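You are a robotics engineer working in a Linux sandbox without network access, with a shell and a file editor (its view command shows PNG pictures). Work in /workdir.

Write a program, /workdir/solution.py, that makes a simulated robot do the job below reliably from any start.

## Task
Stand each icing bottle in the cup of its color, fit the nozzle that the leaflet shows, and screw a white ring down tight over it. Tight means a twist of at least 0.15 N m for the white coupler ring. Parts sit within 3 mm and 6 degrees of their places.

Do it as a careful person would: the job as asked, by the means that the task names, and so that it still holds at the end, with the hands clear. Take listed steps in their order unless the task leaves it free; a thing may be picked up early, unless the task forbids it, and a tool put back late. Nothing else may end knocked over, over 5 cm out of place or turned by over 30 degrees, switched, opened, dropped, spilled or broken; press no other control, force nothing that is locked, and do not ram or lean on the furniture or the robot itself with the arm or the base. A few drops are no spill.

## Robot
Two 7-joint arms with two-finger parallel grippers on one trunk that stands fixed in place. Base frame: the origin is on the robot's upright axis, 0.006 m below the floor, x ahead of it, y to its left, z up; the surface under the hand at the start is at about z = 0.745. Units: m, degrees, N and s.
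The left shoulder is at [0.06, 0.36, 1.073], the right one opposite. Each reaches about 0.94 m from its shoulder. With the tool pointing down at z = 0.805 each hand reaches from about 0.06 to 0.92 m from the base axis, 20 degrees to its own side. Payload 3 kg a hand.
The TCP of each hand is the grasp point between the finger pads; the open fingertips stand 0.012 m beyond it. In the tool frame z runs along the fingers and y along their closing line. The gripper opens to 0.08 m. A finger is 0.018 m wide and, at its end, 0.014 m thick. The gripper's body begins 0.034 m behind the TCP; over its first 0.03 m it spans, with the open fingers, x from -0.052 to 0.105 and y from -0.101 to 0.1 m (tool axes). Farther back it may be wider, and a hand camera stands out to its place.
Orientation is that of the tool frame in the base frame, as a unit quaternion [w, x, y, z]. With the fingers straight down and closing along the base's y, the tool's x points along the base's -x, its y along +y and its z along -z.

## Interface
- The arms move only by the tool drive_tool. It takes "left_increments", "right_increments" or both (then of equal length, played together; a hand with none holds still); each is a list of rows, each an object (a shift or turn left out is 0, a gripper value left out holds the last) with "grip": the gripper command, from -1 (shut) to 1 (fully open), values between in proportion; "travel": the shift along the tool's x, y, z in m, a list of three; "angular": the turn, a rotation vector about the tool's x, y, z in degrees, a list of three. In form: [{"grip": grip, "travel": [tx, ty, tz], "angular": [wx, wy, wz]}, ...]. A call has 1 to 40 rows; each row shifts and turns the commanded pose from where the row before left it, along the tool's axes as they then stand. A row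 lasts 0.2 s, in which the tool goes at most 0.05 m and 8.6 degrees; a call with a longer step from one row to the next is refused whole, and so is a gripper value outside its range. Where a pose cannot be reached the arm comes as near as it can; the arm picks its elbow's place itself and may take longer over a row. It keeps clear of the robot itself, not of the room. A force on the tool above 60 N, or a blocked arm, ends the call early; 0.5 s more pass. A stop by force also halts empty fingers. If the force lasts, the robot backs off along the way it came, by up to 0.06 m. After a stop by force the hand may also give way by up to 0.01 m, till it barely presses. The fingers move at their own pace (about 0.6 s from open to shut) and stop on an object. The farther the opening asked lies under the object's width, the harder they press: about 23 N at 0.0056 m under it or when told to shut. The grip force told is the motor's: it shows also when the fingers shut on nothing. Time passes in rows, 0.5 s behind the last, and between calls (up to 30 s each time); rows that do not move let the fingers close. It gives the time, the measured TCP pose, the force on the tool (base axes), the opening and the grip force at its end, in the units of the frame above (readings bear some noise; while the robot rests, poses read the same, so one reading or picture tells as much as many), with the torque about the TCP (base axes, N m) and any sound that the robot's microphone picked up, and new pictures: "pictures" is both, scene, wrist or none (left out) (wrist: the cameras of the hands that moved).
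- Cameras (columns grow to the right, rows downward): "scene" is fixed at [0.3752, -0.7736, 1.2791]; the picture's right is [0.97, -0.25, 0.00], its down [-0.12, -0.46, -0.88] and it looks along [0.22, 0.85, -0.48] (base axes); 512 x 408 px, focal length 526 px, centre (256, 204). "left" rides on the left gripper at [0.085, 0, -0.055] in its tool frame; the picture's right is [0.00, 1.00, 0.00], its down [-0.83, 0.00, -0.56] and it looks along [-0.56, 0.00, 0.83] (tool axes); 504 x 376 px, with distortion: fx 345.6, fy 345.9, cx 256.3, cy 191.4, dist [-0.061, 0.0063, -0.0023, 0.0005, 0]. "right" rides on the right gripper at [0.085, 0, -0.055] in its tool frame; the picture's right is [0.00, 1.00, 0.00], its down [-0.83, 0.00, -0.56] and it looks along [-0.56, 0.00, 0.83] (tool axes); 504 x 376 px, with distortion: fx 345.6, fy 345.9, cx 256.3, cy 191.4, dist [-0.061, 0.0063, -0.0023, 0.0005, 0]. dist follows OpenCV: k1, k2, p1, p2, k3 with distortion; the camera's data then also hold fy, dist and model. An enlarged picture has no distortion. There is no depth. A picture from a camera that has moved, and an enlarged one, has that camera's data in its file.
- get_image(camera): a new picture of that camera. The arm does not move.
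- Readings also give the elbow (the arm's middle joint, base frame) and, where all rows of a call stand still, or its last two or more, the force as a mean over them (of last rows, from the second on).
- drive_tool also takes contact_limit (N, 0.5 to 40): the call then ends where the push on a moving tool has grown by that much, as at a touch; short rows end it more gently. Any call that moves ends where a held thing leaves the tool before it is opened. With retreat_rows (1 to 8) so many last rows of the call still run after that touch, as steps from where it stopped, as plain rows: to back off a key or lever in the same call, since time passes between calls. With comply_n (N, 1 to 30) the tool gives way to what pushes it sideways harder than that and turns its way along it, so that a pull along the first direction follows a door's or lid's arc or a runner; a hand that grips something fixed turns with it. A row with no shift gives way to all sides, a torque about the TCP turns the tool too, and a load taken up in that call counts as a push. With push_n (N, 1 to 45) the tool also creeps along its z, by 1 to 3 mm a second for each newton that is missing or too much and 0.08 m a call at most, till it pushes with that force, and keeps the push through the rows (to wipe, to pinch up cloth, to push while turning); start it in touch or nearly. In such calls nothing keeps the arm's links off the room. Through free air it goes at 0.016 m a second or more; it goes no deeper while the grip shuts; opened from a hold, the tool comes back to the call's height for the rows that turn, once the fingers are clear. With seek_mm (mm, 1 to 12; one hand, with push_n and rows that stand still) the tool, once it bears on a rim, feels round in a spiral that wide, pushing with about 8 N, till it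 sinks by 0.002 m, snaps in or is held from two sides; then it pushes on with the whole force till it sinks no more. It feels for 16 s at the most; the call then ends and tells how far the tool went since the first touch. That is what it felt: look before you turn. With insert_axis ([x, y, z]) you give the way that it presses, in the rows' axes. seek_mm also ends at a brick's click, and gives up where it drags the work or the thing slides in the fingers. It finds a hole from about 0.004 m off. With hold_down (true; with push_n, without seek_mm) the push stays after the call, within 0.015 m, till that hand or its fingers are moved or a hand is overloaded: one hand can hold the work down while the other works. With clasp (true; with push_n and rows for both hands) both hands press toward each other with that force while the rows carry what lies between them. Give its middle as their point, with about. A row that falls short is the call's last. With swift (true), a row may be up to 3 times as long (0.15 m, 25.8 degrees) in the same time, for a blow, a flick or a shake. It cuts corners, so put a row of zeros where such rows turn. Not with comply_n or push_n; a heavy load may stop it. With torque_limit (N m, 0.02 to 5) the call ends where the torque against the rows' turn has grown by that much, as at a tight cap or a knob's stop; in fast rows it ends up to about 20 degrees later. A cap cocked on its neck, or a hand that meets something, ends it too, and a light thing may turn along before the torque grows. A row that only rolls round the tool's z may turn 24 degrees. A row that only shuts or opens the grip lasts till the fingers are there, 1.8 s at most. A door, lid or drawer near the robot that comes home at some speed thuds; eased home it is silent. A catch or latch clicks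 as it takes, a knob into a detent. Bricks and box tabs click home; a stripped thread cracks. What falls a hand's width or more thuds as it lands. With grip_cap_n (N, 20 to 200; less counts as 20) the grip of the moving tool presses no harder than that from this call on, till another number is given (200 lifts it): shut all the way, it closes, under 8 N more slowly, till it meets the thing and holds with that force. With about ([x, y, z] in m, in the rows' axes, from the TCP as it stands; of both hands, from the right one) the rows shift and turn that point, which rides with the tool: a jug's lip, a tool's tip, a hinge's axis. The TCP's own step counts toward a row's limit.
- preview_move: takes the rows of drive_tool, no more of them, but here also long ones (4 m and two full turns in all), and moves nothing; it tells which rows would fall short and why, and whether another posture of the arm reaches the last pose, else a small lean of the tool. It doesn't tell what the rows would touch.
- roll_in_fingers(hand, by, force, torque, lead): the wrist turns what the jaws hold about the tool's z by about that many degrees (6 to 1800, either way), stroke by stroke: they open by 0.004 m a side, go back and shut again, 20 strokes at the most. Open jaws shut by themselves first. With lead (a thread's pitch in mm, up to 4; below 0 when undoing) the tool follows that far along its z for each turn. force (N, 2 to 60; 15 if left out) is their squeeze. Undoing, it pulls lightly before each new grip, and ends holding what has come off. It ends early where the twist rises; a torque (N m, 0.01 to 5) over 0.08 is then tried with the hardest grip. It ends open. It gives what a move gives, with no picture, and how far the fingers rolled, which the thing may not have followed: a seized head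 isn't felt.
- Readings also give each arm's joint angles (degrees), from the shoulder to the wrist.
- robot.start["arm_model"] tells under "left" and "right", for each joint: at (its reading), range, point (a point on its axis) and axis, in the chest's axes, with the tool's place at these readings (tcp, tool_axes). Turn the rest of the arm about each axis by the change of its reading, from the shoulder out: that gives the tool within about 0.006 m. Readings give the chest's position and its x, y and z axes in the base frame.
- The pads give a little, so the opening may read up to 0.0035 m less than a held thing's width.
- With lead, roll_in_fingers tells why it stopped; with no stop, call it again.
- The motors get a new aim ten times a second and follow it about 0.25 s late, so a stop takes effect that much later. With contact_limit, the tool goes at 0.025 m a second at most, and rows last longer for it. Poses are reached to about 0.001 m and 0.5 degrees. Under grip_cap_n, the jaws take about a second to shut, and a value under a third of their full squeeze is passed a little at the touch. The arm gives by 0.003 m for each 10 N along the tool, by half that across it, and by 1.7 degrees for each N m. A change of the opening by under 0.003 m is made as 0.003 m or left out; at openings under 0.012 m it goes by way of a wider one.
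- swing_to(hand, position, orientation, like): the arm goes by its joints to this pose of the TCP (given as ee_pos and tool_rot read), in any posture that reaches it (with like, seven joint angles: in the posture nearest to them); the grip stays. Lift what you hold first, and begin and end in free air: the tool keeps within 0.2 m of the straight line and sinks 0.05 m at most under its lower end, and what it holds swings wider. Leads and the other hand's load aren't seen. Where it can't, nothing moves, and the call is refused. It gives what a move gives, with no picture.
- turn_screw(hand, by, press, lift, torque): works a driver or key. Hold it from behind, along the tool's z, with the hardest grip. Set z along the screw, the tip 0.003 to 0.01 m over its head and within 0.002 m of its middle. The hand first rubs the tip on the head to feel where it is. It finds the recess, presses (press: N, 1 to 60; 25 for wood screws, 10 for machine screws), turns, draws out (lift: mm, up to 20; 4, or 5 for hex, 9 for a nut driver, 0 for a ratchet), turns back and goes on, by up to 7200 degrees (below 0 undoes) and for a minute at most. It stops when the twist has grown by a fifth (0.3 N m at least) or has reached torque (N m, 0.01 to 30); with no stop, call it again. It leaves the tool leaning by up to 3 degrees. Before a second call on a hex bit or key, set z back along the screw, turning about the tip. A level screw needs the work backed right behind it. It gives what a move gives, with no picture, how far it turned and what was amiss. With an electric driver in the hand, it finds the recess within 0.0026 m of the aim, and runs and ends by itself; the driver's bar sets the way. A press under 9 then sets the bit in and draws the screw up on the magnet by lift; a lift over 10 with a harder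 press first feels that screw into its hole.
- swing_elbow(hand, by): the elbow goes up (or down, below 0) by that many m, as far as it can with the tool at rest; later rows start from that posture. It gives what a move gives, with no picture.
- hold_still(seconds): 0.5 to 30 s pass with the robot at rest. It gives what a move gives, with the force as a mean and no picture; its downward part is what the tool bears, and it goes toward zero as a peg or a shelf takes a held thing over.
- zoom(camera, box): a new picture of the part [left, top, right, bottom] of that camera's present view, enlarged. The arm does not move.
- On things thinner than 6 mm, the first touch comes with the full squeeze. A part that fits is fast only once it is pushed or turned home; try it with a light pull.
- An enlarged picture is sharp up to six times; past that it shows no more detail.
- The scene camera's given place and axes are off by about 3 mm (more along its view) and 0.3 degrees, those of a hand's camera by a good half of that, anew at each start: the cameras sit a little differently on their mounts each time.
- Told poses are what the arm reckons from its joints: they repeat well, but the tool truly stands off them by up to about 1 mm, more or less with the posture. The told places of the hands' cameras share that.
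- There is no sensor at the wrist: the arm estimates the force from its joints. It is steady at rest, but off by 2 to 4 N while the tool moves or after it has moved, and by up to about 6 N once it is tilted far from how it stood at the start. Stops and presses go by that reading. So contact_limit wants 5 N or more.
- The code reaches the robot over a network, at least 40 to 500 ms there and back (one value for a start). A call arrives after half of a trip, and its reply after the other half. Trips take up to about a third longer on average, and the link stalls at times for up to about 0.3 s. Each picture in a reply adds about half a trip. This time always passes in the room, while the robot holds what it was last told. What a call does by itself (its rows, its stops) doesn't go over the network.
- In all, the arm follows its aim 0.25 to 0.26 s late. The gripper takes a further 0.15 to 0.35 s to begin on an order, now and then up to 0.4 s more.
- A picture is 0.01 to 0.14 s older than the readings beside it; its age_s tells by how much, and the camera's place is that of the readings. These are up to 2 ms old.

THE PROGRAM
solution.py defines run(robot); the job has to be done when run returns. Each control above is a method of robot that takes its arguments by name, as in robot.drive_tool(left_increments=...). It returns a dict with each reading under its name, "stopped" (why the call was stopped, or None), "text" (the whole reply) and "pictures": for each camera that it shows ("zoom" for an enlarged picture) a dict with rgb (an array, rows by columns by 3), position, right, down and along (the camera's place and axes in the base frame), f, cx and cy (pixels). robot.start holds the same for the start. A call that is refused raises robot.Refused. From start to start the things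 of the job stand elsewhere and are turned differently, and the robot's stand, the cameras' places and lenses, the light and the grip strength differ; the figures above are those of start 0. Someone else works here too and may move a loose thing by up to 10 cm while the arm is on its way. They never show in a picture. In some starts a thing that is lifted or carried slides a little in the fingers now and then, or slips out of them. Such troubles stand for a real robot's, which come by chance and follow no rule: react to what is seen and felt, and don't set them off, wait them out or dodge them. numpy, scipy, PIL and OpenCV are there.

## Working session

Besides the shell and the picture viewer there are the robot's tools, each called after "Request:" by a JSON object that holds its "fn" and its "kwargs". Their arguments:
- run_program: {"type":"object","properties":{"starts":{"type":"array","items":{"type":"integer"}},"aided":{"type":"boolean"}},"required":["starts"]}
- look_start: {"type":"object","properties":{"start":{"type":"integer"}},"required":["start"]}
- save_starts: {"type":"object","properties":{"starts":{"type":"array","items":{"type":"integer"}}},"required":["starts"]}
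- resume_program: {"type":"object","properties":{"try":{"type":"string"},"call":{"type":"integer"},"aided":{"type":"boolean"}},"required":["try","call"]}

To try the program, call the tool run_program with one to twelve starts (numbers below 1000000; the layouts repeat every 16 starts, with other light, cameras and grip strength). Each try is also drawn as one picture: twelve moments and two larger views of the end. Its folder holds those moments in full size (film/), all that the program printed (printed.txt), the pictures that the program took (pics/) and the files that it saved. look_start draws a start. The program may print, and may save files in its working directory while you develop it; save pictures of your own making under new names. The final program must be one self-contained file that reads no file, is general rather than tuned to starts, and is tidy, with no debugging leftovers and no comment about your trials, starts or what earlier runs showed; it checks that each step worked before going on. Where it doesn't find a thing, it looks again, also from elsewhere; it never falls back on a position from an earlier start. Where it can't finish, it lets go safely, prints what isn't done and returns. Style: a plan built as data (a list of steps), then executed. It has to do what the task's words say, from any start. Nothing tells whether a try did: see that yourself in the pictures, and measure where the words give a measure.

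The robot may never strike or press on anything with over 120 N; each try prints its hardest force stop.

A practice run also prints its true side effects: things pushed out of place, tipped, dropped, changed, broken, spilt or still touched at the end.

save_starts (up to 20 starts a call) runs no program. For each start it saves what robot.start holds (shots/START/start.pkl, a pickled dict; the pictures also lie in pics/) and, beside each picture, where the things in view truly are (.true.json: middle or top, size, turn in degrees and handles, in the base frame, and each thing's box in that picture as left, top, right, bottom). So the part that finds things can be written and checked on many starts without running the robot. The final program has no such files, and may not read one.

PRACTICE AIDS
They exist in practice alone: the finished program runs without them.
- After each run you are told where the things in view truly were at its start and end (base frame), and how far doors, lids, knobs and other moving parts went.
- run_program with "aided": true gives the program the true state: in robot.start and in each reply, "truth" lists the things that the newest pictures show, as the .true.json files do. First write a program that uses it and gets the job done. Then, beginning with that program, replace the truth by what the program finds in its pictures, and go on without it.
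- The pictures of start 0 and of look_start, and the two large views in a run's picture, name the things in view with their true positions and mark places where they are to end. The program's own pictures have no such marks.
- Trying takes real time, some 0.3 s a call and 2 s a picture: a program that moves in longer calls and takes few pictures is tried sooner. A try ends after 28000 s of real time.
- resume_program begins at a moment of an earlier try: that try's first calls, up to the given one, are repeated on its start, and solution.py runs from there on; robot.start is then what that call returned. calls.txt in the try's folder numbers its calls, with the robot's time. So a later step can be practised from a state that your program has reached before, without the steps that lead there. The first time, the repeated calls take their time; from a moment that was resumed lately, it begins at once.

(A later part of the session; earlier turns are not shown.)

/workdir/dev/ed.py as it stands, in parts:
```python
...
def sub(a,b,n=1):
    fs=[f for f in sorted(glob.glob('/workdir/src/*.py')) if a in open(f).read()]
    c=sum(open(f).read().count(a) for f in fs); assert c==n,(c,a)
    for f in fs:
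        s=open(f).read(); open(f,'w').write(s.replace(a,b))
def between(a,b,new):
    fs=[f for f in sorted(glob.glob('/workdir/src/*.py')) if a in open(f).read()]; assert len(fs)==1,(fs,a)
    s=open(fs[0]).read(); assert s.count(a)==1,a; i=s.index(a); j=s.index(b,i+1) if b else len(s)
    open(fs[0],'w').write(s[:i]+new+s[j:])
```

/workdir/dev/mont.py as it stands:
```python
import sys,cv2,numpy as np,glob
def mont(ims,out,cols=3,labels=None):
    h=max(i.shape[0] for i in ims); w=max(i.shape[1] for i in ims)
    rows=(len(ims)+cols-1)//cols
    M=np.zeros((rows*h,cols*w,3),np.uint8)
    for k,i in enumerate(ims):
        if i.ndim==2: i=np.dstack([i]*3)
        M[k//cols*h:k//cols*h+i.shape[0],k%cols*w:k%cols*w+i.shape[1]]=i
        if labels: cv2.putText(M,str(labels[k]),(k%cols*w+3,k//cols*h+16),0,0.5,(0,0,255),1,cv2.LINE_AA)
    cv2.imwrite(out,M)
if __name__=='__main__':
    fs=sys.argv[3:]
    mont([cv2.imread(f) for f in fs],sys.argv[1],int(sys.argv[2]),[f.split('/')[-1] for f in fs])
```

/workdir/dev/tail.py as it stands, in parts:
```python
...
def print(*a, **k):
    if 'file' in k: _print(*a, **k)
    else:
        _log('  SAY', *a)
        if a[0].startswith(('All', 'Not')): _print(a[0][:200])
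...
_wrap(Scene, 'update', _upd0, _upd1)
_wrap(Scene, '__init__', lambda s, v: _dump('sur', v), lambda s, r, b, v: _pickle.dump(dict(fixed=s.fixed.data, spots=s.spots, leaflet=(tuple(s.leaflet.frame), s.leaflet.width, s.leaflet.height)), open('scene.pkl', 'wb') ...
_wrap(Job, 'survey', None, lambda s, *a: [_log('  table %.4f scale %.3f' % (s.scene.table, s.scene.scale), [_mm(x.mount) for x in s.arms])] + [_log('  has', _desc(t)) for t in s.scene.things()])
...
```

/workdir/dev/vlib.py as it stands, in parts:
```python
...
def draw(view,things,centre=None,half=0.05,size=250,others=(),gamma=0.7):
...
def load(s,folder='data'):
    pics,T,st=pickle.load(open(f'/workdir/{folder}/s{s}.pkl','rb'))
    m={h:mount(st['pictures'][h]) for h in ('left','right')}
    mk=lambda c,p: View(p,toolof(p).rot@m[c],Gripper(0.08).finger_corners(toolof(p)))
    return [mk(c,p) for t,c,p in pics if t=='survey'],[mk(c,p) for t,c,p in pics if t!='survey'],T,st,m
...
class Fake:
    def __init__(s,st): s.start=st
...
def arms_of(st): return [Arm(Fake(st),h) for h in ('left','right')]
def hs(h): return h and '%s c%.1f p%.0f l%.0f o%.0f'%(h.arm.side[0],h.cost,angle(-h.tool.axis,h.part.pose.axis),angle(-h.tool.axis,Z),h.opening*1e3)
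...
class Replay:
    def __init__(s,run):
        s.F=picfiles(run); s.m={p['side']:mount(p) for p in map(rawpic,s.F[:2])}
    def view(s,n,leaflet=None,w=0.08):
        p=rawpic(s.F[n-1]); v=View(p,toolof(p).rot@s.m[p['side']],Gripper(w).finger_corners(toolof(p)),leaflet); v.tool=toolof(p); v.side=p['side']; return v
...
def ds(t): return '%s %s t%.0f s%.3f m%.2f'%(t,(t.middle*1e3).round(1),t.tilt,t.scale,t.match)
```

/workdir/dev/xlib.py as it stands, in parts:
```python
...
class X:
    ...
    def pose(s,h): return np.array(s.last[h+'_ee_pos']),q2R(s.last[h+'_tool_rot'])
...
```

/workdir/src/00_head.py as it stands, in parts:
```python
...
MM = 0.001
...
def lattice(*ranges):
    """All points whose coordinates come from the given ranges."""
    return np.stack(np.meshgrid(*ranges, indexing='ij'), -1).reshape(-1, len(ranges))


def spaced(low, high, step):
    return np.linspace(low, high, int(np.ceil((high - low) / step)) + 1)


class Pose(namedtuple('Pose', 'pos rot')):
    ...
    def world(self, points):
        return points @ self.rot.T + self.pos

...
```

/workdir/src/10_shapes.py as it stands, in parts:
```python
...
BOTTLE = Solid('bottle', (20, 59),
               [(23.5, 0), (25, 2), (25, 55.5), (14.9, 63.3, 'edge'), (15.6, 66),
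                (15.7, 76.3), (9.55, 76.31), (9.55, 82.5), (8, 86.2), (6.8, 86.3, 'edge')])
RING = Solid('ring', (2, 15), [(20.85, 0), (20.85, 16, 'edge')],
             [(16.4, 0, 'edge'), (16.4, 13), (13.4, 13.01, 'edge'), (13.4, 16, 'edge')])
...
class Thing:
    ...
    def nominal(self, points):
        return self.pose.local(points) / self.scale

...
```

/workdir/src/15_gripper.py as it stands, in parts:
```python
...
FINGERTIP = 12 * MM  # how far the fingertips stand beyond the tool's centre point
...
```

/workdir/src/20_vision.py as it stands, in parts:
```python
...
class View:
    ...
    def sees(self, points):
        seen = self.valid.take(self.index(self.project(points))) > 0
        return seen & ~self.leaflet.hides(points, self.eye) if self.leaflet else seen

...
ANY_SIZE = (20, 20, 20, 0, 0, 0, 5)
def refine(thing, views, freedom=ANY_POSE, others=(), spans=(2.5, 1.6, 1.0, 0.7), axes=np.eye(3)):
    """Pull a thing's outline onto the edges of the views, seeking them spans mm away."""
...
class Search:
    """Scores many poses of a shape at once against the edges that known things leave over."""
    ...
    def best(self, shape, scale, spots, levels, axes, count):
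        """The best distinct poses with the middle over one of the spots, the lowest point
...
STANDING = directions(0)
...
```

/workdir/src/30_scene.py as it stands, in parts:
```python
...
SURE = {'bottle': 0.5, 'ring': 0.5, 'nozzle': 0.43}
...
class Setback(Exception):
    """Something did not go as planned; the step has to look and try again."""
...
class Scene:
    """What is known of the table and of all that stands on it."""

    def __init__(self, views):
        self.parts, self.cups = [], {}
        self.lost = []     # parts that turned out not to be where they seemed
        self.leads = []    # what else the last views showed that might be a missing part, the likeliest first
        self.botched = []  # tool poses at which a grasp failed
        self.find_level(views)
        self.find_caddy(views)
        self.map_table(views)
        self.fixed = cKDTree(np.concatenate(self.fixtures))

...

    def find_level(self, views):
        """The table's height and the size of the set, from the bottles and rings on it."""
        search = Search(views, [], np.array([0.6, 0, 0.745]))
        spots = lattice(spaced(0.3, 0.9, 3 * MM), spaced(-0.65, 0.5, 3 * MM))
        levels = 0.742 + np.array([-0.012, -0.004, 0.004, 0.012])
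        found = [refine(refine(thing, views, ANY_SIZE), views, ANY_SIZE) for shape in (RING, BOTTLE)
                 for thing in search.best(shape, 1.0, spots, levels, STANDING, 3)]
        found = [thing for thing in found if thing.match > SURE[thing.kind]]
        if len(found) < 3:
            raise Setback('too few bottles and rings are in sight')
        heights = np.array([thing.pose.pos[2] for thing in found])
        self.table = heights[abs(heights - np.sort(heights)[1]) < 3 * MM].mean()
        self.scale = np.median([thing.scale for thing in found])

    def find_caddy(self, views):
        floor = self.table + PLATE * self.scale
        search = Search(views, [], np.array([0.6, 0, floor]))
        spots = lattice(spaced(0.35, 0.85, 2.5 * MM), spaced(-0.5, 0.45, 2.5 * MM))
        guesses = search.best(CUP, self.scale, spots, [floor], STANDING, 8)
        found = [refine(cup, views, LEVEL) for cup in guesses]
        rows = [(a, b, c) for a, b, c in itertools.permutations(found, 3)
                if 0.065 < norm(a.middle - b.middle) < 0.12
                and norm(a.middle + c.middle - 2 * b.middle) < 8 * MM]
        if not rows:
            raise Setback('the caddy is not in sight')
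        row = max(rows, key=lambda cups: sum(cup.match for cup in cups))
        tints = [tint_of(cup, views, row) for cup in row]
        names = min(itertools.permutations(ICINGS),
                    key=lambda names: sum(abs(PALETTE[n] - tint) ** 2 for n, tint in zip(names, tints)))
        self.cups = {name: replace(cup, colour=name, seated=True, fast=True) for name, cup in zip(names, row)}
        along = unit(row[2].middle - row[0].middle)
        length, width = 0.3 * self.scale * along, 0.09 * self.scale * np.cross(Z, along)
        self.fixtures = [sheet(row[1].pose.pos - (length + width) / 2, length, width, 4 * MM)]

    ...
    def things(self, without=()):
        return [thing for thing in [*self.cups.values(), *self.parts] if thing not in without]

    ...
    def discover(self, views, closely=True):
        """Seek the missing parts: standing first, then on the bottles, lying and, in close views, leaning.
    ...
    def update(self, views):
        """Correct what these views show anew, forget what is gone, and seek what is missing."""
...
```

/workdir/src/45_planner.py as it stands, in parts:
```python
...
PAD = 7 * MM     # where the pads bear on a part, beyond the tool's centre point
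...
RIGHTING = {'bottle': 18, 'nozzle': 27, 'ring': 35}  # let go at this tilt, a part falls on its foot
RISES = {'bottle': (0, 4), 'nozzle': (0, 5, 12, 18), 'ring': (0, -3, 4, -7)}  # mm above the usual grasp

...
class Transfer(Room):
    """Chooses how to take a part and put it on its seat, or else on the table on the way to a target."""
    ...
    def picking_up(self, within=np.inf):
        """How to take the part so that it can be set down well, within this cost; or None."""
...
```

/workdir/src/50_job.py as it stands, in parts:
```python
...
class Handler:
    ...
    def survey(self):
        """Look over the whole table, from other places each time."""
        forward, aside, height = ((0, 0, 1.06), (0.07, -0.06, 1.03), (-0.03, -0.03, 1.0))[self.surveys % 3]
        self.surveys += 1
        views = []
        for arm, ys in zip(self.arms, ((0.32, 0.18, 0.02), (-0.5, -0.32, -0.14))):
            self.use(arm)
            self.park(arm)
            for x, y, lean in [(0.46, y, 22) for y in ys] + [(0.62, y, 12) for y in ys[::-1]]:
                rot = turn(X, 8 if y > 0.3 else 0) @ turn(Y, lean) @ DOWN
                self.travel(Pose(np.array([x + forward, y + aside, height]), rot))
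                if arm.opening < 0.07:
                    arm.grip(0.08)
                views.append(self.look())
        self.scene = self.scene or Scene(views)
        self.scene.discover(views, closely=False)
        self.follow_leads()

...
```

```bash
cd /workdir; ls; ls -d */043* 2>/dev/null | head -20; cat dev/vlib.py; cat dev/r5.py
```

```text
data
dev
log.txt
pics
runs
shots
solution.py
src
start0
runs/043_start212
runs/043_start213
runs/043_start214
runs/043_start215
runs/043_start216
runs/043_start217
runs/043_start218
runs/043_start219
runs/043_start220
runs/043_start221
runs/043_start222
runs/043_start223
import sys,glob,pickle,time
sys.path.insert(0,'/workdir/dev')
PIXEL_OFFSET=0.5
exec(''.join(open(f).read() for f in sorted(glob.glob('/workdir/src/*.py'))))
from mont import mont
np.set_printoptions(precision=4,suppress=True,linewidth=170)
def draw(view,things,centre=None,half=0.05,size=250,others=(),gamma=0.7):
    if centre is None: c=complex(*view.valid.shape[::-1])/2; k=1; W,H=view.valid.shape[::-1]
    else: c=view.project(np.array(centre)); k=size/(2*half/view.grain(np.array(centre))); W=H=size
    M=np.array([[k,0,W/2-k*c.real],[0,k,H/2-k*c.imag]])
    im=cv2.warpAffine(np.uint8(255*(np.clip(view.rgb[...,::-1],0,255)/255)**gamma),M,(W,H),flags=cv2.INTER_CUBIC)
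    for i,t in enumerate(things):
        P,_=visible_outline(t,view,[o for o in others if o is not t])
        for p in (view.project(P)-c)*k+complex(W/2,H/2): cv2.circle(im,(int(round(p.real*16)),int(round(p.imag*16))),10,[(0,0,255),(255,255,0),(255,0,255)][i%3],-1,cv2.LINE_AA,4)
    return im
from xlib import q2R
CAMP=np.array([0.085,0,-0.055]); CAMAX=np.array([[0,1,0],[-0.8259,0,-0.5639],[-0.5639,0,0.8259]]).T
def toolof(p):
    R=np.array([p['right'],p['down'],p['along']]).T@CAMAX.T; return Pose(p['position']-R@CAMP,R)
def mount(p,w=0.0802):
    v=View(p); tool=toolof(p); W=Gripper(w).finger_edges()
    f=max([refine(Thing(W,1,tool.shifted(tool.rot@s*MM)),[v],UPRIGHT,spans=(1.5,0.8,0.3)) for s in lattice([-2,2],[-2,2],[-4,0,4])],key=lambda t:t.match)
    return -tool.local(f.pose.pos)
def load(s,folder='data'):
    pics,T,st=pickle.load(open(f'/workdir/{folder}/s{s}.pkl','rb'))
    m={h:mount(st['pictures'][h]) for h in ('left','right')}
    mk=lambda c,p: View(p,toolof(p).rot@m[c],Gripper(0.08).finger_corners(toolof(p)))
    return [mk(c,p) for t,c,p in pics if t=='survey'],[mk(c,p) for t,c,p in pics if t!='survey'],T,st,m
STARTS=[98,101,102,103,104,106,107,109,110,111,113,124]
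def tscale(T): return [t for t in T if 'peg' in t['name']][0]['size'][0]/0.2
def tthings(T,s=None):
    s=s or tscale(T); out=[]
    for t in T:
        n=t['name'].split()
        sh=BOTTLE if n[-1]=='bottle' else RING if n[-1]=='ring' else NOZZLES[n[0]] if n[-1]=='nozzle' else None
        if sh is None: continue
        th=Thing(sh,s,Pose(np.array(t['centre'])-Z*sh.height*s/2,np.eye(3)),n[0]); th.ttilt=t.get('tilt',0); out.append(th)
    return out
class Fake:
    def __init__(s,st): s.start=st
    def get_image(s,camera): return {'pictures':s.start['pictures']}
def arms_of(st): return [Arm(Fake(st),h) for h in ('left','right')]
def hs(h): return h and '%s c%.1f p%.0f l%.0f o%.0f'%(h.arm.side[0],h.cost,angle(-h.tool.axis,h.part.pose.axis),angle(-h.tool.axis,Z),h.opening*1e3)
def unpk(t):
    k,c,s,p,m=t; return Thing(CUP if k=='cup' else SHAPES[k][c],s,Pose(*p),c,m)
def dump(run,name):
    import os
    d=pickle.load(open(f'/workdir/runs/{run}/{name}.pkl','rb')); lf=None; S=None
    f=f'/workdir/runs/{run}/scene.pkl'
    if os.path.exists(f):
        sc=pickle.load(open(f,'rb')); lf=Leaflet.__new__(Leaflet); lf.frame=Pose(*sc['leaflet'][0]); lf.width,lf.height=sc['leaflet'][1:]
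        S=Scene.__new__(Scene); S.fixed=cKDTree(sc['fixed']); S.spots=sc['spots']; S.leaflet=lf; S.lost=[]; S.botched=[]; S.leads=[]
        if 'parts' in d: S.table,S.scale=d['table'],d['scale']; S.parts=[unpk(t) for t in d['parts']]; S.cups={t[1]:unpk(t) for t in d['cups']}
    return [View(*v,None if name.startswith('sur') else lf) for v in d['views']],S,d
def names(run,tag): return sorted(f.split('/')[-1][:-4] for f in glob.glob(f'/workdir/runs/{run}/{tag}*.pkl'))
import json
def picfiles(run): return sorted([f for f in glob.glob(f'/workdir/runs/{run}/pics/*.png') if not f.split('/')[-1].startswith('000')],key=lambda f:int(f.split('/')[-1].split('_')[0]))
def rawpic(f):
    p=json.load(open(f[:-4]+'.json')); p={k:np.array(v) if isinstance(v,list) else v for k,v in p.items()}; p['rgb']=cv2.imread(f)[...,::-1].copy(); p['side']='left' if 'left' in f.split('/')[-1] else 'right'; return p
class Replay:
    def __init__(s,run):
        s.F=picfiles(run); s.m={p['side']:mount(p) for p in map(rawpic,s.F[:2])}
    def view(s,n,leaflet=None,w=0.08):
        p=rawpic(s.F[n-1]); v=View(p,toolof(p).rot@s.m[p['side']],Gripper(w).finger_corners(toolof(p)),leaflet); v.tool=toolof(p); v.side=p['side']; return v
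    def views(s,ns,leaflet=None,w=0.08): return [s.view(n,leaflet,w) for n in ns]
def ds(t): return '%s %s t%.0f s%.3f m%.2f'%(t,(t.middle*1e3).round(1),t.tilt,t.scale,t.match)
from vlib import *
run=sys.argv[1]; F=picfiles(run); G=[l.split() for l in open(f'/workdir/runs/{run}/calls.txt') if 'get_image' in l]
a,b=map(float,sys.argv[2:4]); ims=[]
for n,(f,g) in enumerate(zip(F,G),1):
    if a<float(g[1])<b:
        im=cv2.resize(cv2.imread(f)[40:,84:420],(250,250)); cv2.putText(im,f'{n} c{g[0]} {float(g[1]):.0f}s',(3,14),0,0.5,(0,255,255),1); ims.append(im)
ims=ims[:30]
while len(ims)%6: ims.append(ims[0]*0)
cv2.imwrite('v.png',np.vstack([np.hstack(ims[i:i+6]) for i in range(0,len(ims),6)]))
```

```bash
cd /workdir; ls runs/043_start218; cat runs/043_start218/printed.txt; grep -n -i "stop\|force" runs/043_start218/calls.txt | head; head -5 runs/043_start218/calls.txt; wc -l runs/043_start218/calls.txt
```

```text
calls.txt
film
film.png
pics
printed.txt
solution.py
clear the caddy: the fingers missed the silver nozzle
clear the caddy: there is no room to take what is in the way
fit the nozzle on the yellow bottle: there is no room to take the silver nozzle
the ring on the pink bottle took 0.22 N m
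clear the caddy: there is no room to take what is in the way
stand the green bottle in its cup: the silver nozzle is in the way
fit the nozzle on the yellow bottle: there is no room to take the silver nozzle
clear the caddy: there is no room to take what is in the way
stand the green bottle in its cup: the silver nozzle is in the way
fit the nozzle on the yellow bottle: there is no room to take the silver nozzle
Not done: clear the caddy; stand the green bottle in its cup; fit the nozzle on the yellow bottle; fit the nozzle on the green bottle; put a ring on the yellow bottle; screw the ring on the yellow bottle tight; put a ring on the green bottle; screw the ring on the green bottle tight
1 0.2 s get_image
2 0.9 s get_image
3 2.4 s drive_tool
4 5.0 s swing_to
5 6.3 s drive_tool
808 runs/043_start218/calls.txt
```

Request:
{"fn": "look_start", "kwargs": {"start": 218}}

```text
clock: 0.0
left_ee_pos: [0.6229, 0.2775, 0.9853]
left_tool_rot: [0.0, 0.001, 1.0, 0.0]
left_contact_force: [0.0, 0.0, 0.0]
left_ft_torque: [0.0, 0.0, 0.0]
left_gripper_width: 0.08
left_grip_force: 0.1
left_joint angles: [5.4, 9.1, 3.0, 120.3, -0.6, 50.6, 8.7]
left_elbow: [0.191, 0.343, 1.3721]
right_ee_pos: [0.5785, -0.1881, 1.0473]
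right_tool_rot: [0.0, 0.001, 1.0, 0.0]
right_contact_force: [0.0, 0.0, 0.0]
right_ft_torque: [0.0, 0.0, 0.0]
right_gripper_width: 0.08
right_grip_force: 0.0
right_joint angles: [14.0, 1.1, 4.4, 120.8, -0.1, 58.0, 18.5]
right_elbow: [0.1439, -0.3331, 1.3868]
chest position: [0.0, -0.0, 1.0729]
chest axes: [[1.0, -0.0005, 0.0], [0.0005, 1.0, 0.0], [0.0, 0.0, 1.0]]
pictures: runs/044_start218/pics/000_scene.png, runs/044_start218/pics/000_right.png, runs/044_start218/pics/000_left.png
```

View /workdir/runs/044_start218/pics/000_right.png

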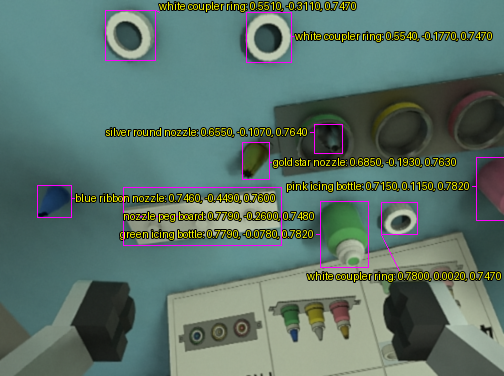

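```bash
cd /workdir/dev; python r5.py 043_start218 60 330
```

```text
(no output)
```

View /workdir/dev/v.png

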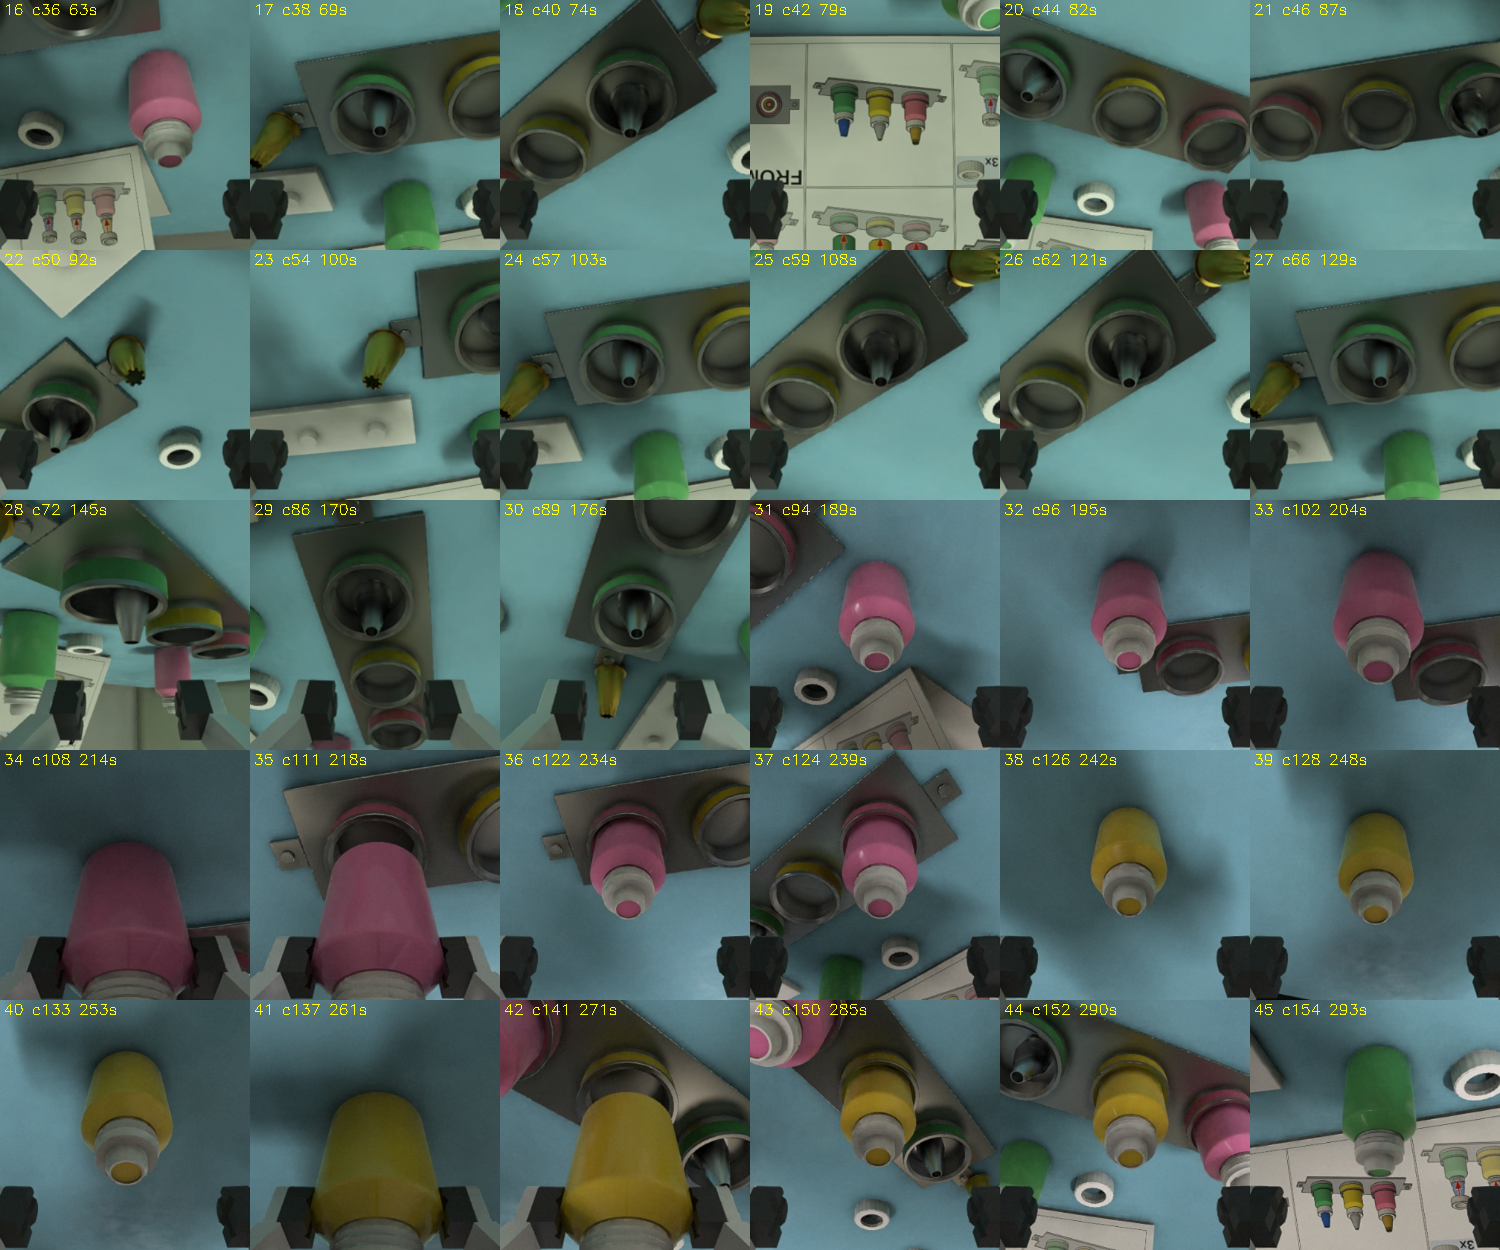

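```bash
cd /workdir/dev; cat r1.py; cat r3.py; cat r4.py; cat r7.py; sed -n 66,90p ../runs/043_start218/calls.txt
```

```text
from vlib import *
R=Replay(sys.argv[1]); print(R.m); views=R.views(range(3,15))
search = Search(views, [], np.array([0.6, 0, 0.745]))
spots = lattice(spaced(0.3, 0.9, 3 * MM), spaced(-0.65, 0.5, 3 * MM))
levels = 0.742 + np.array([-0.012, -0.004, 0.004, 0.012])
for shape in (RING,BOTTLE):
    for thing in search.best(shape, 1.0, spots, levels, STANDING, 3):
        t=refine(refine(thing, views, ANY_SIZE), views, ANY_SIZE); print(ds(t),'%.4f'%t.pose.pos[2])
S=Scene(views); S.discover(views,closely=False); L=S.leaflet
print(S.table,S.scale,L.frame.pos,angle_about(-Y,L.frame.rot[:,0],Z),L.width,S.board)
for t in S.things(): print(ds(t))
from vlib import *
from multiprocessing import Pool
TR={}
for f in glob.glob('/workdir/shots/*/pics/*.true.json')+glob.glob('/workdir/shots/*/*.true.json'):
    s=int(f.split('/shots/')[1].split('/')[0]); T=json.load(open(f)); T=T if isinstance(T,list) else T.get('things',T)
    for t in T:
        if 'peg' in t['name']: sc=t['size'][0]/0.2; TR[s%16]=(t['centre'][2]-t['size'][2]/2,sc)
def one(run):
    R=Replay(run); views=R.views(range(3,15)); tb,sc=TR[int(run.split('start')[1])%16]
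    spots = lattice(spaced(0.3, 0.9, 3 * MM), spaced(-0.65, 0.5, 3 * MM))
    levels = 0.742 + np.array([-0.012, -0.004, 0.004, 0.012]); out=[]
    for V in (views[:6],views[6:]):
        search = Search(V, [], np.array([0.6, 0, 0.745]))
        for shape in (RING,BOTTLE):
            for thing in search.best(shape, 1.0, spots, levels, STANDING, 3):
                t=refine(refine(thing, V, ANY_SIZE), V, ANY_SIZE)
                out.append((V[0].side,t.kind,sum(bool(v.sees(t.middle)) for v in V),t.match,t.pose.pos[2]-tb,t.scale/sc))
    return run,out
if __name__=='__main__':
    print({k:np.round(v,4).tolist() for k,v in sorted(TR.items())})
    runs={r.split('start')[1]:r.split('/')[-1] for r in sorted(glob.glob('/workdir/runs/0*')) if r.split('/')[-1][:3] in ('026','031','032','034','037','043')}
    with Pool(2) as p: res=dict(p.map(one,list(runs.values())))
    pickle.dump(res,open('r3.pkl','wb')); print(len(res))
import pickle,numpy as np
res=pickle.load(open('r3.pkl','rb'))
for kind in ('ring','bottle'):
    for n in range(1,7):
        a=np.array([(z*1e3,s) for o in res.values() for sd,k,c,m,z,s in o if k==kind and c==n and m>0.5])
        if len(a): print(kind,n,len(a),'z med %.1f p5 %.1f p95 %.1f min %.1f max %.1f'%(np.median(a[:,0]),*np.percentile(a[:,0],[5,95,0,100])),'s %.3f %.3f %.3f'%tuple(np.percentile(a[:,1],[50,2,98])))
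E=[]
for run,o in res.items():
    g=[(z*1e3,s) for sd,k,c,m,z,s in o if m>0.5 and c>=3]
    z=np.array([x[0] for x in g]); E.append((np.median(z),np.median([x[1] for x in g]),len(g),run,np.sort(z).round(1)))
E.sort(key=lambda e:e[0])
for e in E[:4]+E[-4:]+[e for e in E if '217' in e[3]]: print('%.1f %.3f'%e[:2],*e[2:])
print(min(e[2] for e in E),np.std([e[0] for e in E]),np.mean([e[0] for e in E]),np.percentile([e[1] for e in E],[0,50,100]))
from r6 import *
R=Replay('043_start215'); sc=1.075; tb=0.7345; ims=[]; cases=[]
for ns,lv,ax in (((104,105),0,directions(90)),((108,109),0,directions(180)),((110,111),0,directions(180)),((115,116),0.088,directions(180))):
    V=R.views(ns,w=0.07); c=V[0].eye+V[0].axes[:,2]*0.19; sp=c[:2]+lattice(*[spaced(-.04,.04,.002)]*2)
    g=Search(V,[],c).best(RING,sc,sp,[tb+lv],ax,1)[0]
    oth=[Thing(NOZZLES['silver'],sc,Pose(np.array([*g.middle[:2],tb+0.0871]),np.eye(3)))] if lv else []
    p=refine(g,V,ANY_POSE,oth); cases.append((p,V,oth))
    ims+=[draw(v,[p],p.middle,0.032,370,oth) for v in V]
cv2.imwrite('v.png',np.vstack([np.hstack(ims[:4]),np.hstack(ims[4:8])]))
for ri in (16.0,16.4,16.8,17.2):
  for e in ((),('edge',)):
    for lip in (13,14):
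        sh=Solid('ring', (2, 15), [(20.85, 0)+e, (20.85, 16, 'edge')],[(ri, 0, 'edge'), (ri, lip), (13.4, lip+.01, 'edge'), (13.4, 16, 'edge')])
        print(ri,e,lip,[' / '.join('%.2f'%q.match for q in both(replace(p,shape=sh),V,oth)) for p,V,oth in cases])
66 128.6 s get_image
67 137.0 s drive_tool
68 139.7 s drive_tool
69 140.9 s drive_tool
70 143.4 s drive_tool
71 145.0 s hold_still
72 145.4 s get_image
73 149.0 s drive_tool
74 150.6 s hold_still
75 151.7 s drive_tool
76 153.3 s hold_still
77 154.4 s drive_tool
78 156.0 s hold_still
79 157.1 s drive_tool
80 159.6 s drive_tool
81 161.7 s drive_tool
82 163.2 s drive_tool
83 166.1 s hold_still
84 167.3 s drive_tool
85 169.5 s drive_tool
86 169.9 s get_image
87 171.2 s drive_tool
88 175.9 s drive_tool
89 176.3 s get_image
90 179.3 s swing_elbow
```

Request:
{"fn": "save_starts", "kwargs": {"starts": [218]}}

```text
shots/218: start.pkl, pics/000_scene.true.json, pics/000_right.true.json, pics/000_left.true.json
```

```bash
cd /workdir/dev; cat ed.py; python - <<'E'
from ed import *
sub('''    def __init__(self, views):
        self.parts, self.cups = [], {}''','''    def __init__(self, sweeps):
        """Map the table from a sweep of views by each camera."""
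        views = sum(sweeps, [])
        self.parts, self.cups = [], {}''')
sub('''        self.find_level(views)
''','''        self.find_level(sweeps)
''')
between('    def find_level(self, views):','    def find_caddy(self, views):','''    def find_level(self, sweeps):
        """The table's height and the size of the set, from the bottles and rings on it.
        The cameras do not quite agree, so each one judges by itself."""
        spots = lattice(spaced(0.3, 0.9, 3 * MM), spaced(-0.65, 0.5, 3 * MM))
        levels = 0.742 + np.array([-0.012, -0.004, 0.004, 0.012])
        found = []
        for views, shape in itertools.product(sweeps, (RING, BOTTLE)):
            search = Search(views, [], np.array([0.6, 0, levels.mean()]))
            for guess in search.best(shape, 1.0, spots, levels, STANDING, 3):
                thing = refine(refine(guess, views, ANY_SIZE), views, ANY_SIZE)
                if thing.match > SURE[thing.kind] and sum(view.sees(thing.middle) for view in views) > 2:
                    found.append(thing)
        if len(found) < 3:
            raise Setback('too few bottles and rings are in sight')
        self.table = np.median([thing.pose.pos[2] for thing in found])
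        self.scale = np.median([thing.scale for thing in found])

''')
sub('''        views = []
        for arm, ys in zip(self.arms, ((0.32, 0.18, 0.02), (-0.5, -0.32, -0.14))):
''','''        sweeps = [], []
        for arm, views, ys in zip(self.arms, sweeps, ((0.32, 0.18, 0.02), (-0.5, -0.32, -0.14))):
''')
sub('''        self.scene = self.scene or Scene(views)
        self.scene.discover(views, closely=False)''','''        self.scene = self.scene or Scene(sweeps)
        self.scene.discover(sum(sweeps, []), closely=False)''')
E
grep -n "def find_level" -A22 ../src/30_scene.py
sed -i "s/lambda s, v: _dump('sur', v)/lambda s, v: _dump('sur', sum(v, []))/" tail.py
cat > r8.py <<'E'
from vlib import *
R=Replay('043_start218'); views=R.views(range(3,15)); S=Scene([views[:6],views[6:]]); S.discover(views,closely=False); L=S.leaflet
print(S.table,S.scale)
for ns in ((15,16),(17,18),(20,21),(22,23),(24,25),(26,27)):
    S.update(R.views(ns,L))
for t in S.things(): print(ds(t))
st=pickle.load(open('/workdir/shots/218/start.pkl','rb')); arms=arms_of(st)
n=[p for p in S.parts if p.colour=='silver'][0]
h=Transfer(S,arms,n).picking_up(); print(hs(h), h.tool.pos, n.nominal(h.tool.world(PAD*Z)), n.nominal(h.tool.world(FINGERTIP * Z + 9 * MM * np.array([X, -X]))),h.tool.rot)
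ims=[draw(v,[n,S.cups['green']],n.middle,0.045,370,S.things()) for v in R.views((26,27),L)]
S.update(R.views((29,30),L,0.04)); n=[p for p in S.parts if p.colour=='silver'][0]; print(ds(n),ds(S.cups['green']))
ims+=[draw(v,[n,S.cups['green']],n.middle,0.045,370,S.things()) for v in R.views((29,30),L,0.04)]
print(hs(Transfer(S,arms,n).picking_up()))
cv2.imwrite('v.png',np.hstack(ims))
E
python r8.py; python - <<'E'
import json
T=json.load(open('/workdir/shots/218/pics/000_right.true.json')); T=T if isinstance(T,list) else T.get('things',T)
for t in T: print(t['name'],t['centre'],t['size'],t.get('tilt'))
E
```

```text
import glob
def sub(a,b,n=1):
    fs=[f for f in sorted(glob.glob('/workdir/src/*.py')) if a in open(f).read()]
    c=sum(open(f).read().count(a) for f in fs); assert c==n,(c,a)
    for f in fs:
        s=open(f).read(); open(f,'w').write(s.replace(a,b))
def between(a,b,new):
    fs=[f for f in sorted(glob.glob('/workdir/src/*.py')) if a in open(f).read()]; assert len(fs)==1,(fs,a)
    s=open(fs[0]).read(); assert s.count(a)==1,a; i=s.index(a); j=s.index(b,i+1) if b else len(s)
    open(fs[0],'w').write(s[:i]+new+s[j:])
118:    def find_level(self, sweeps):
119-        """The table's height and the size of the set, from the bottles and rings on it.
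120-        The cameras do not quite agree, so each one judges by itself."""
121-        spots = lattice(spaced(0.3, 0.9, 3 * MM), spaced(-0.65, 0.5, 3 * MM))
122-        levels = 0.742 + np.array([-0.012, -0.004, 0.004, 0.012])
123-        found = []
124-        for views, shape in itertools.product(sweeps, (RING, BOTTLE)):
125-            search = Search(views, [], np.array([0.6, 0, levels.mean()]))
126-            for guess in search.best(shape, 1.0, spots, levels, STANDING, 3):
127-                thing = refine(refine(guess, views, ANY_SIZE), views, ANY_SIZE)
128-                if thing.match > SURE[thing.kind] and sum(view.sees(thing.middle) for view in views) > 2:
129-                    found.append(thing)
130-        if len(found) < 3:
131-            raise Setback('too few bottles and rings are in sight')
132-        self.table = np.median([thing.pose.pos[2] for thing in found])
133-        self.scale = np.median([thing.scale for thing in found])
134-
135-    def find_caddy(self, views):
136-        floor = self.table + PLATE * self.scale
137-        search = Search(views, [], np.array([0.6, 0, floor]))
138-        spots = lattice(spaced(0.35, 0.85, 2.5 * MM), spaced(-0.5, 0.45, 2.5 * MM))
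139-        guesses = search.best(CUP, self.scale, spots, [floor], STANDING, 8)
140-        found = [refine(cup, views, LEVEL) for cup in guesses]
0.7395016965121605 0.9992861162194455
pink cup [636.8  56.9 753.2] t0 s0.999 m0.47
yellow cup [650.6 -27.6 753.2] t0 s0.999 m0.59
green cup [ 664.6 -112.8  753.2] t0 s0.999 m0.62
pink bottle [715.7 114.9 782.4] t0 s0.999 m0.80
yellow bottle [528.8 335.9 782.4] t0 s0.999 m0.74
green bottle [780.9 -78.  783. ] t0 s0.999 m0.64
white ring [ 551.9 -311.6  747.2] t0 s0.999 m0.77
white ring [ 555.5 -177.7  746.9] t0 s0.999 m0.72
white ring [780.7   1.4 747.5] t0 s0.999 m0.72
blue nozzle [ 746.1 -449.7  761.3] t0 s0.999 m0.65
gold nozzle [ 686.  -193.7  762.7] t14 s0.999 m0.71
silver nozzle [ 656.6 -107.4  763.6] t0 s0.999 m0.62
pink icing bottle [0.715, 0.115, 0.782] [0.05, 0.05, 0.087] 0
gold star nozzle [0.685, -0.193, 0.763] [0.031, 0.031, 0.042] 14
yellow icing bottle [0.527, 0.336, 0.782] [0.05, 0.05, 0.087] 0
silver round nozzle [0.655, -0.107, 0.764] [0.031, 0.031, 0.042] 0
green icing bottle [0.779, -0.078, 0.782] [0.05, 0.05, 0.087] 0
blue ribbon nozzle [0.746, -0.449, 0.76] [0.031, 0.031, 0.042] 0
white coupler ring [0.78, 0.002, 0.747] [0.042, 0.042, 0.016] 0
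white coupler ring [0.554, -0.177, 0.747] [0.042, 0.042, 0.016] 0
white coupler ring [0.551, -0.311, 0.747] [0.042, 0.042, 0.016] 0
nozzle peg board [0.779, -0.26, 0.748] [0.201, 0.06, 0.018] 0Traceback (most recent call last):
  File "/workdir/dev/r8.py", line 9, in <module>
    h=Transfer(S,arms,n).picking_up(); print(hs(h), h.tool.pos, n.nominal(h.tool.world(PAD*Z)), n.nominal(h.tool.world(FINGERTIP * Z + 9 * MM * np.array([X, -X]))),h.tool.rot)
                                                    ^^^^^^
AttributeError: 'NoneType' object has no attribute 'tool'
```

View /workdir/dev/v.png

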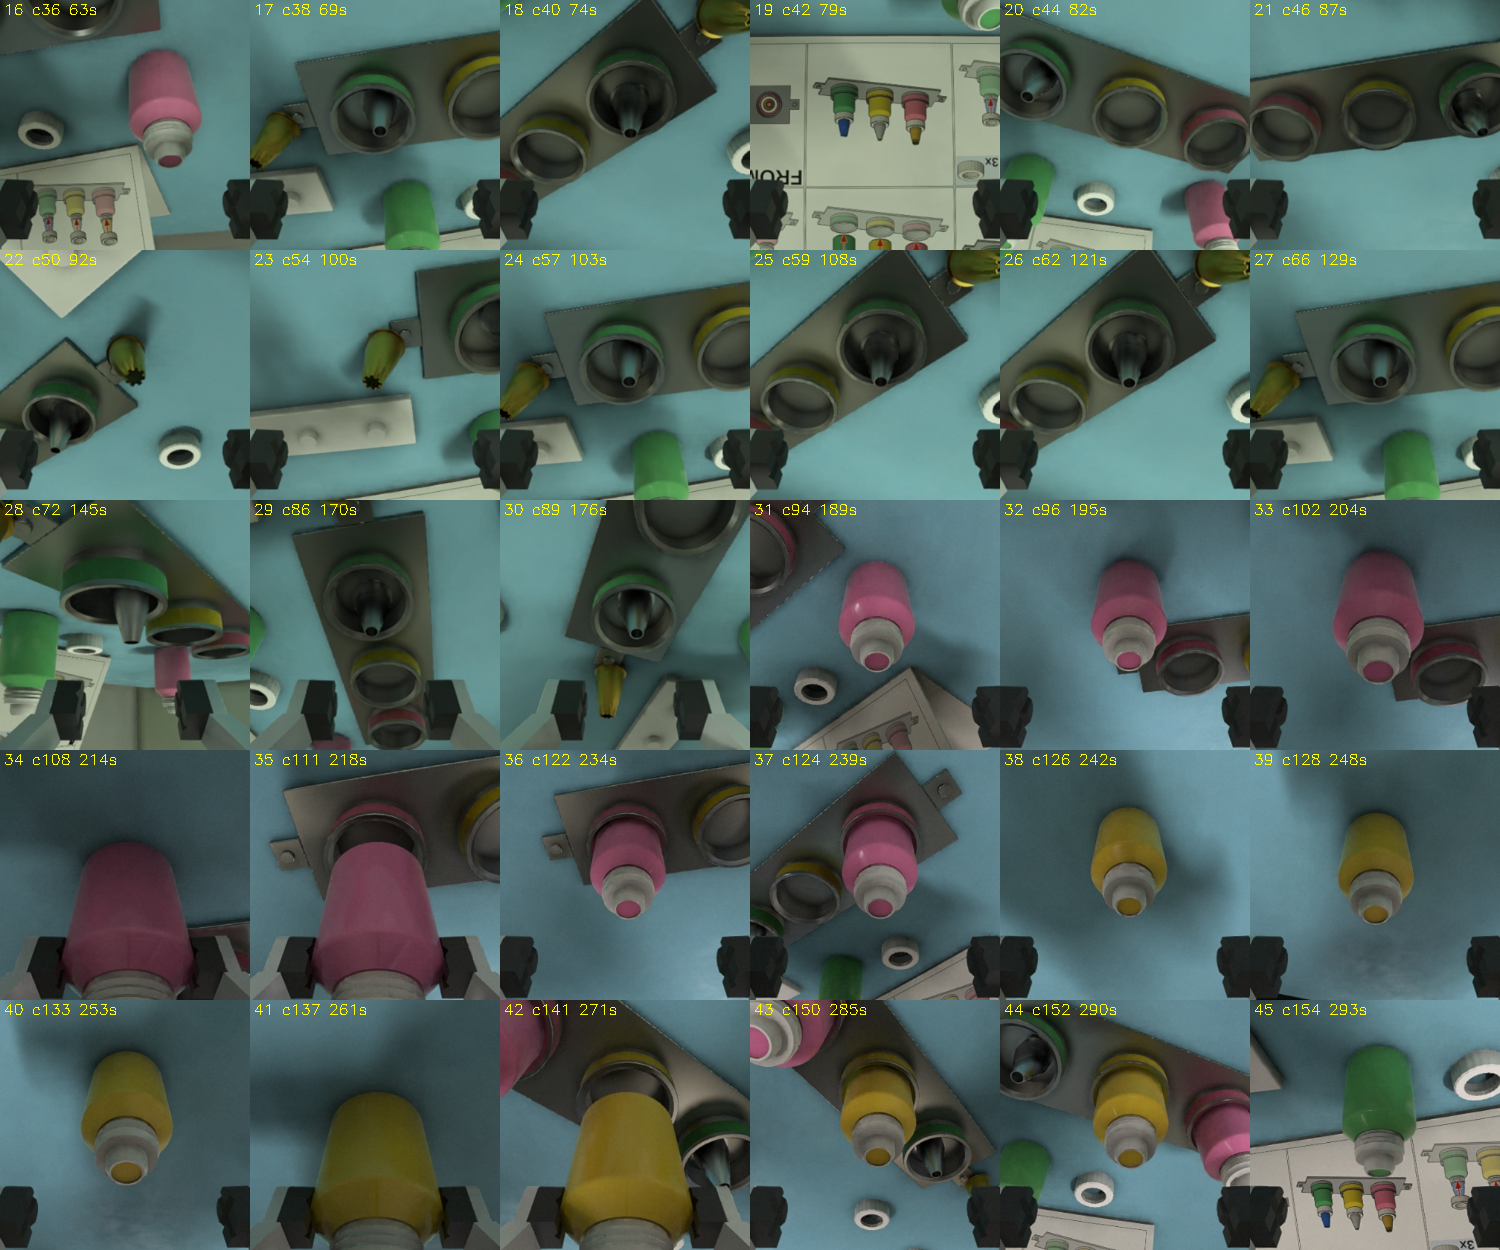

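```bash
cd /workdir/dev; python - <<'E'
from ed import *
sub("""RISES = {'bottle': (0, 4), 'nozzle': (0, 5, 12, 18), 'ring': (0, -3, 4, -7)}  # mm above the usual grasp""",
"""RISES = {'bottle': (0, 4), 'nozzle': (0, 5, 12, 18, 22, 26), 'ring': (0, -3, 4, -7)}  # mm over the usual grasp""")
E
python r8.py | tail -6; cp v.png v8.png; cat r6.py; python r7.py | head -3
```

```text
r c7.5 p0 l0 o42 [ 0.6566 -0.1074  0.7833] [0.     0.     0.0337] [[-0.009   0.      0.0287]
 [ 0.009   0.      0.0287]] [[-1.  0.  0.]
 [ 0.  1.  0.]
 [ 0.  0. -1.]]
silver nozzle [ 662.2 -106.6  764.2] t0 s0.999 m0.58 green cup [ 664.7 -112.5  753.2] t0 s0.999 m0.61
r c7.4 p0 l0 o45
from vlib import *
from multiprocessing import Pool
def both(t,V,others):
    out=[]
    for rot in (np.eye(3),turn(X,180)):
        g=t.placed(t.middle,t.pose.rot@rot); p=refine(g,V,ANY_POSE,others,(2.5,1.6,1.0)); p=refine(p,V,ANY_POSE,others,(1.2,0.7)); out.append(p)
    return out
def one(run):
    o=[]
    for n in names(run,'upd'):
        V,S,d=dump(run,n)
        for t in S.of_kind('ring'):
            W=S.showing(t,V)
            if len(W)>1:
                a,b=both(t,W,S.things([t]))
                if max(a.match,b.match)>0.42: o.append((a.match-b.match,a.match,np.mean([norm(v.eye-t.middle) for v in W]),t.bottom-S.table,t.tilt,run,n))
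    return o
if __name__=='__main__':
    R=Replay('043_start215'); S=Scene(R.views(range(3,15)))
    for ns,lv,ax in (((104,105),0,directions(90)),((108,109),0,STANDING),((110,111),0,STANDING),((115,116),0.088,STANDING)):
        V=R.views(ns,w=0.07); c=V[0].eye+V[0].axes[:,2]*0.19; sp=c[:2]+lattice(*[spaced(-.04,.04,.002)]*2)
        g=Search(V,[],c).best(RING,S.scale,sp,[S.table+lv],ax,1)[0]
        oth=[Thing(NOZZLES['silver'],S.scale,g.pose)] if lv else []
        print(ns,[(ds(p),p.pose.axis.round(1)) for p in both(g,V,oth)])
    runs=[r.split('/')[-1] for r in sorted(glob.glob('/workdir/runs/03[124]*'))]
    with Pool(2) as p: o=sum(p.map(one,runs),[])
    pickle.dump(o,open('r6.pkl','wb'))
    for nm,sel in (('close low',lambda x:x[2]<0.22 and x[3]<0.03),('far low',lambda x:x[2]>=0.22 and x[3]<0.03),('close high',lambda x:x[2]<0.22 and x[3]>0.03),('far high',lambda x:x[2]>=0.22 and x[3]>0.03)):
        s=sorted(filter(sel,o)); print(nm,len(s),np.percentile([x[0] for x in s],[0,1,5,25,50,95]).round(2))
        for x in s[:3]: print('   ',np.round(x[:5],2),*x[5:])
16.0 () 13 ['0.50 / 0.43', '0.49 / 0.41', '0.53 / 0.42', '0.45 / 0.44']
16.0 () 14 ['0.51 / 0.44', '0.47 / 0.41', '0.53 / 0.41', '0.46 / 0.42']
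16.0 ('edge',) 13 ['0.49 / 0.46', '0.51 / 0.41', '0.53 / 0.42', '0.43 / 0.44']
```

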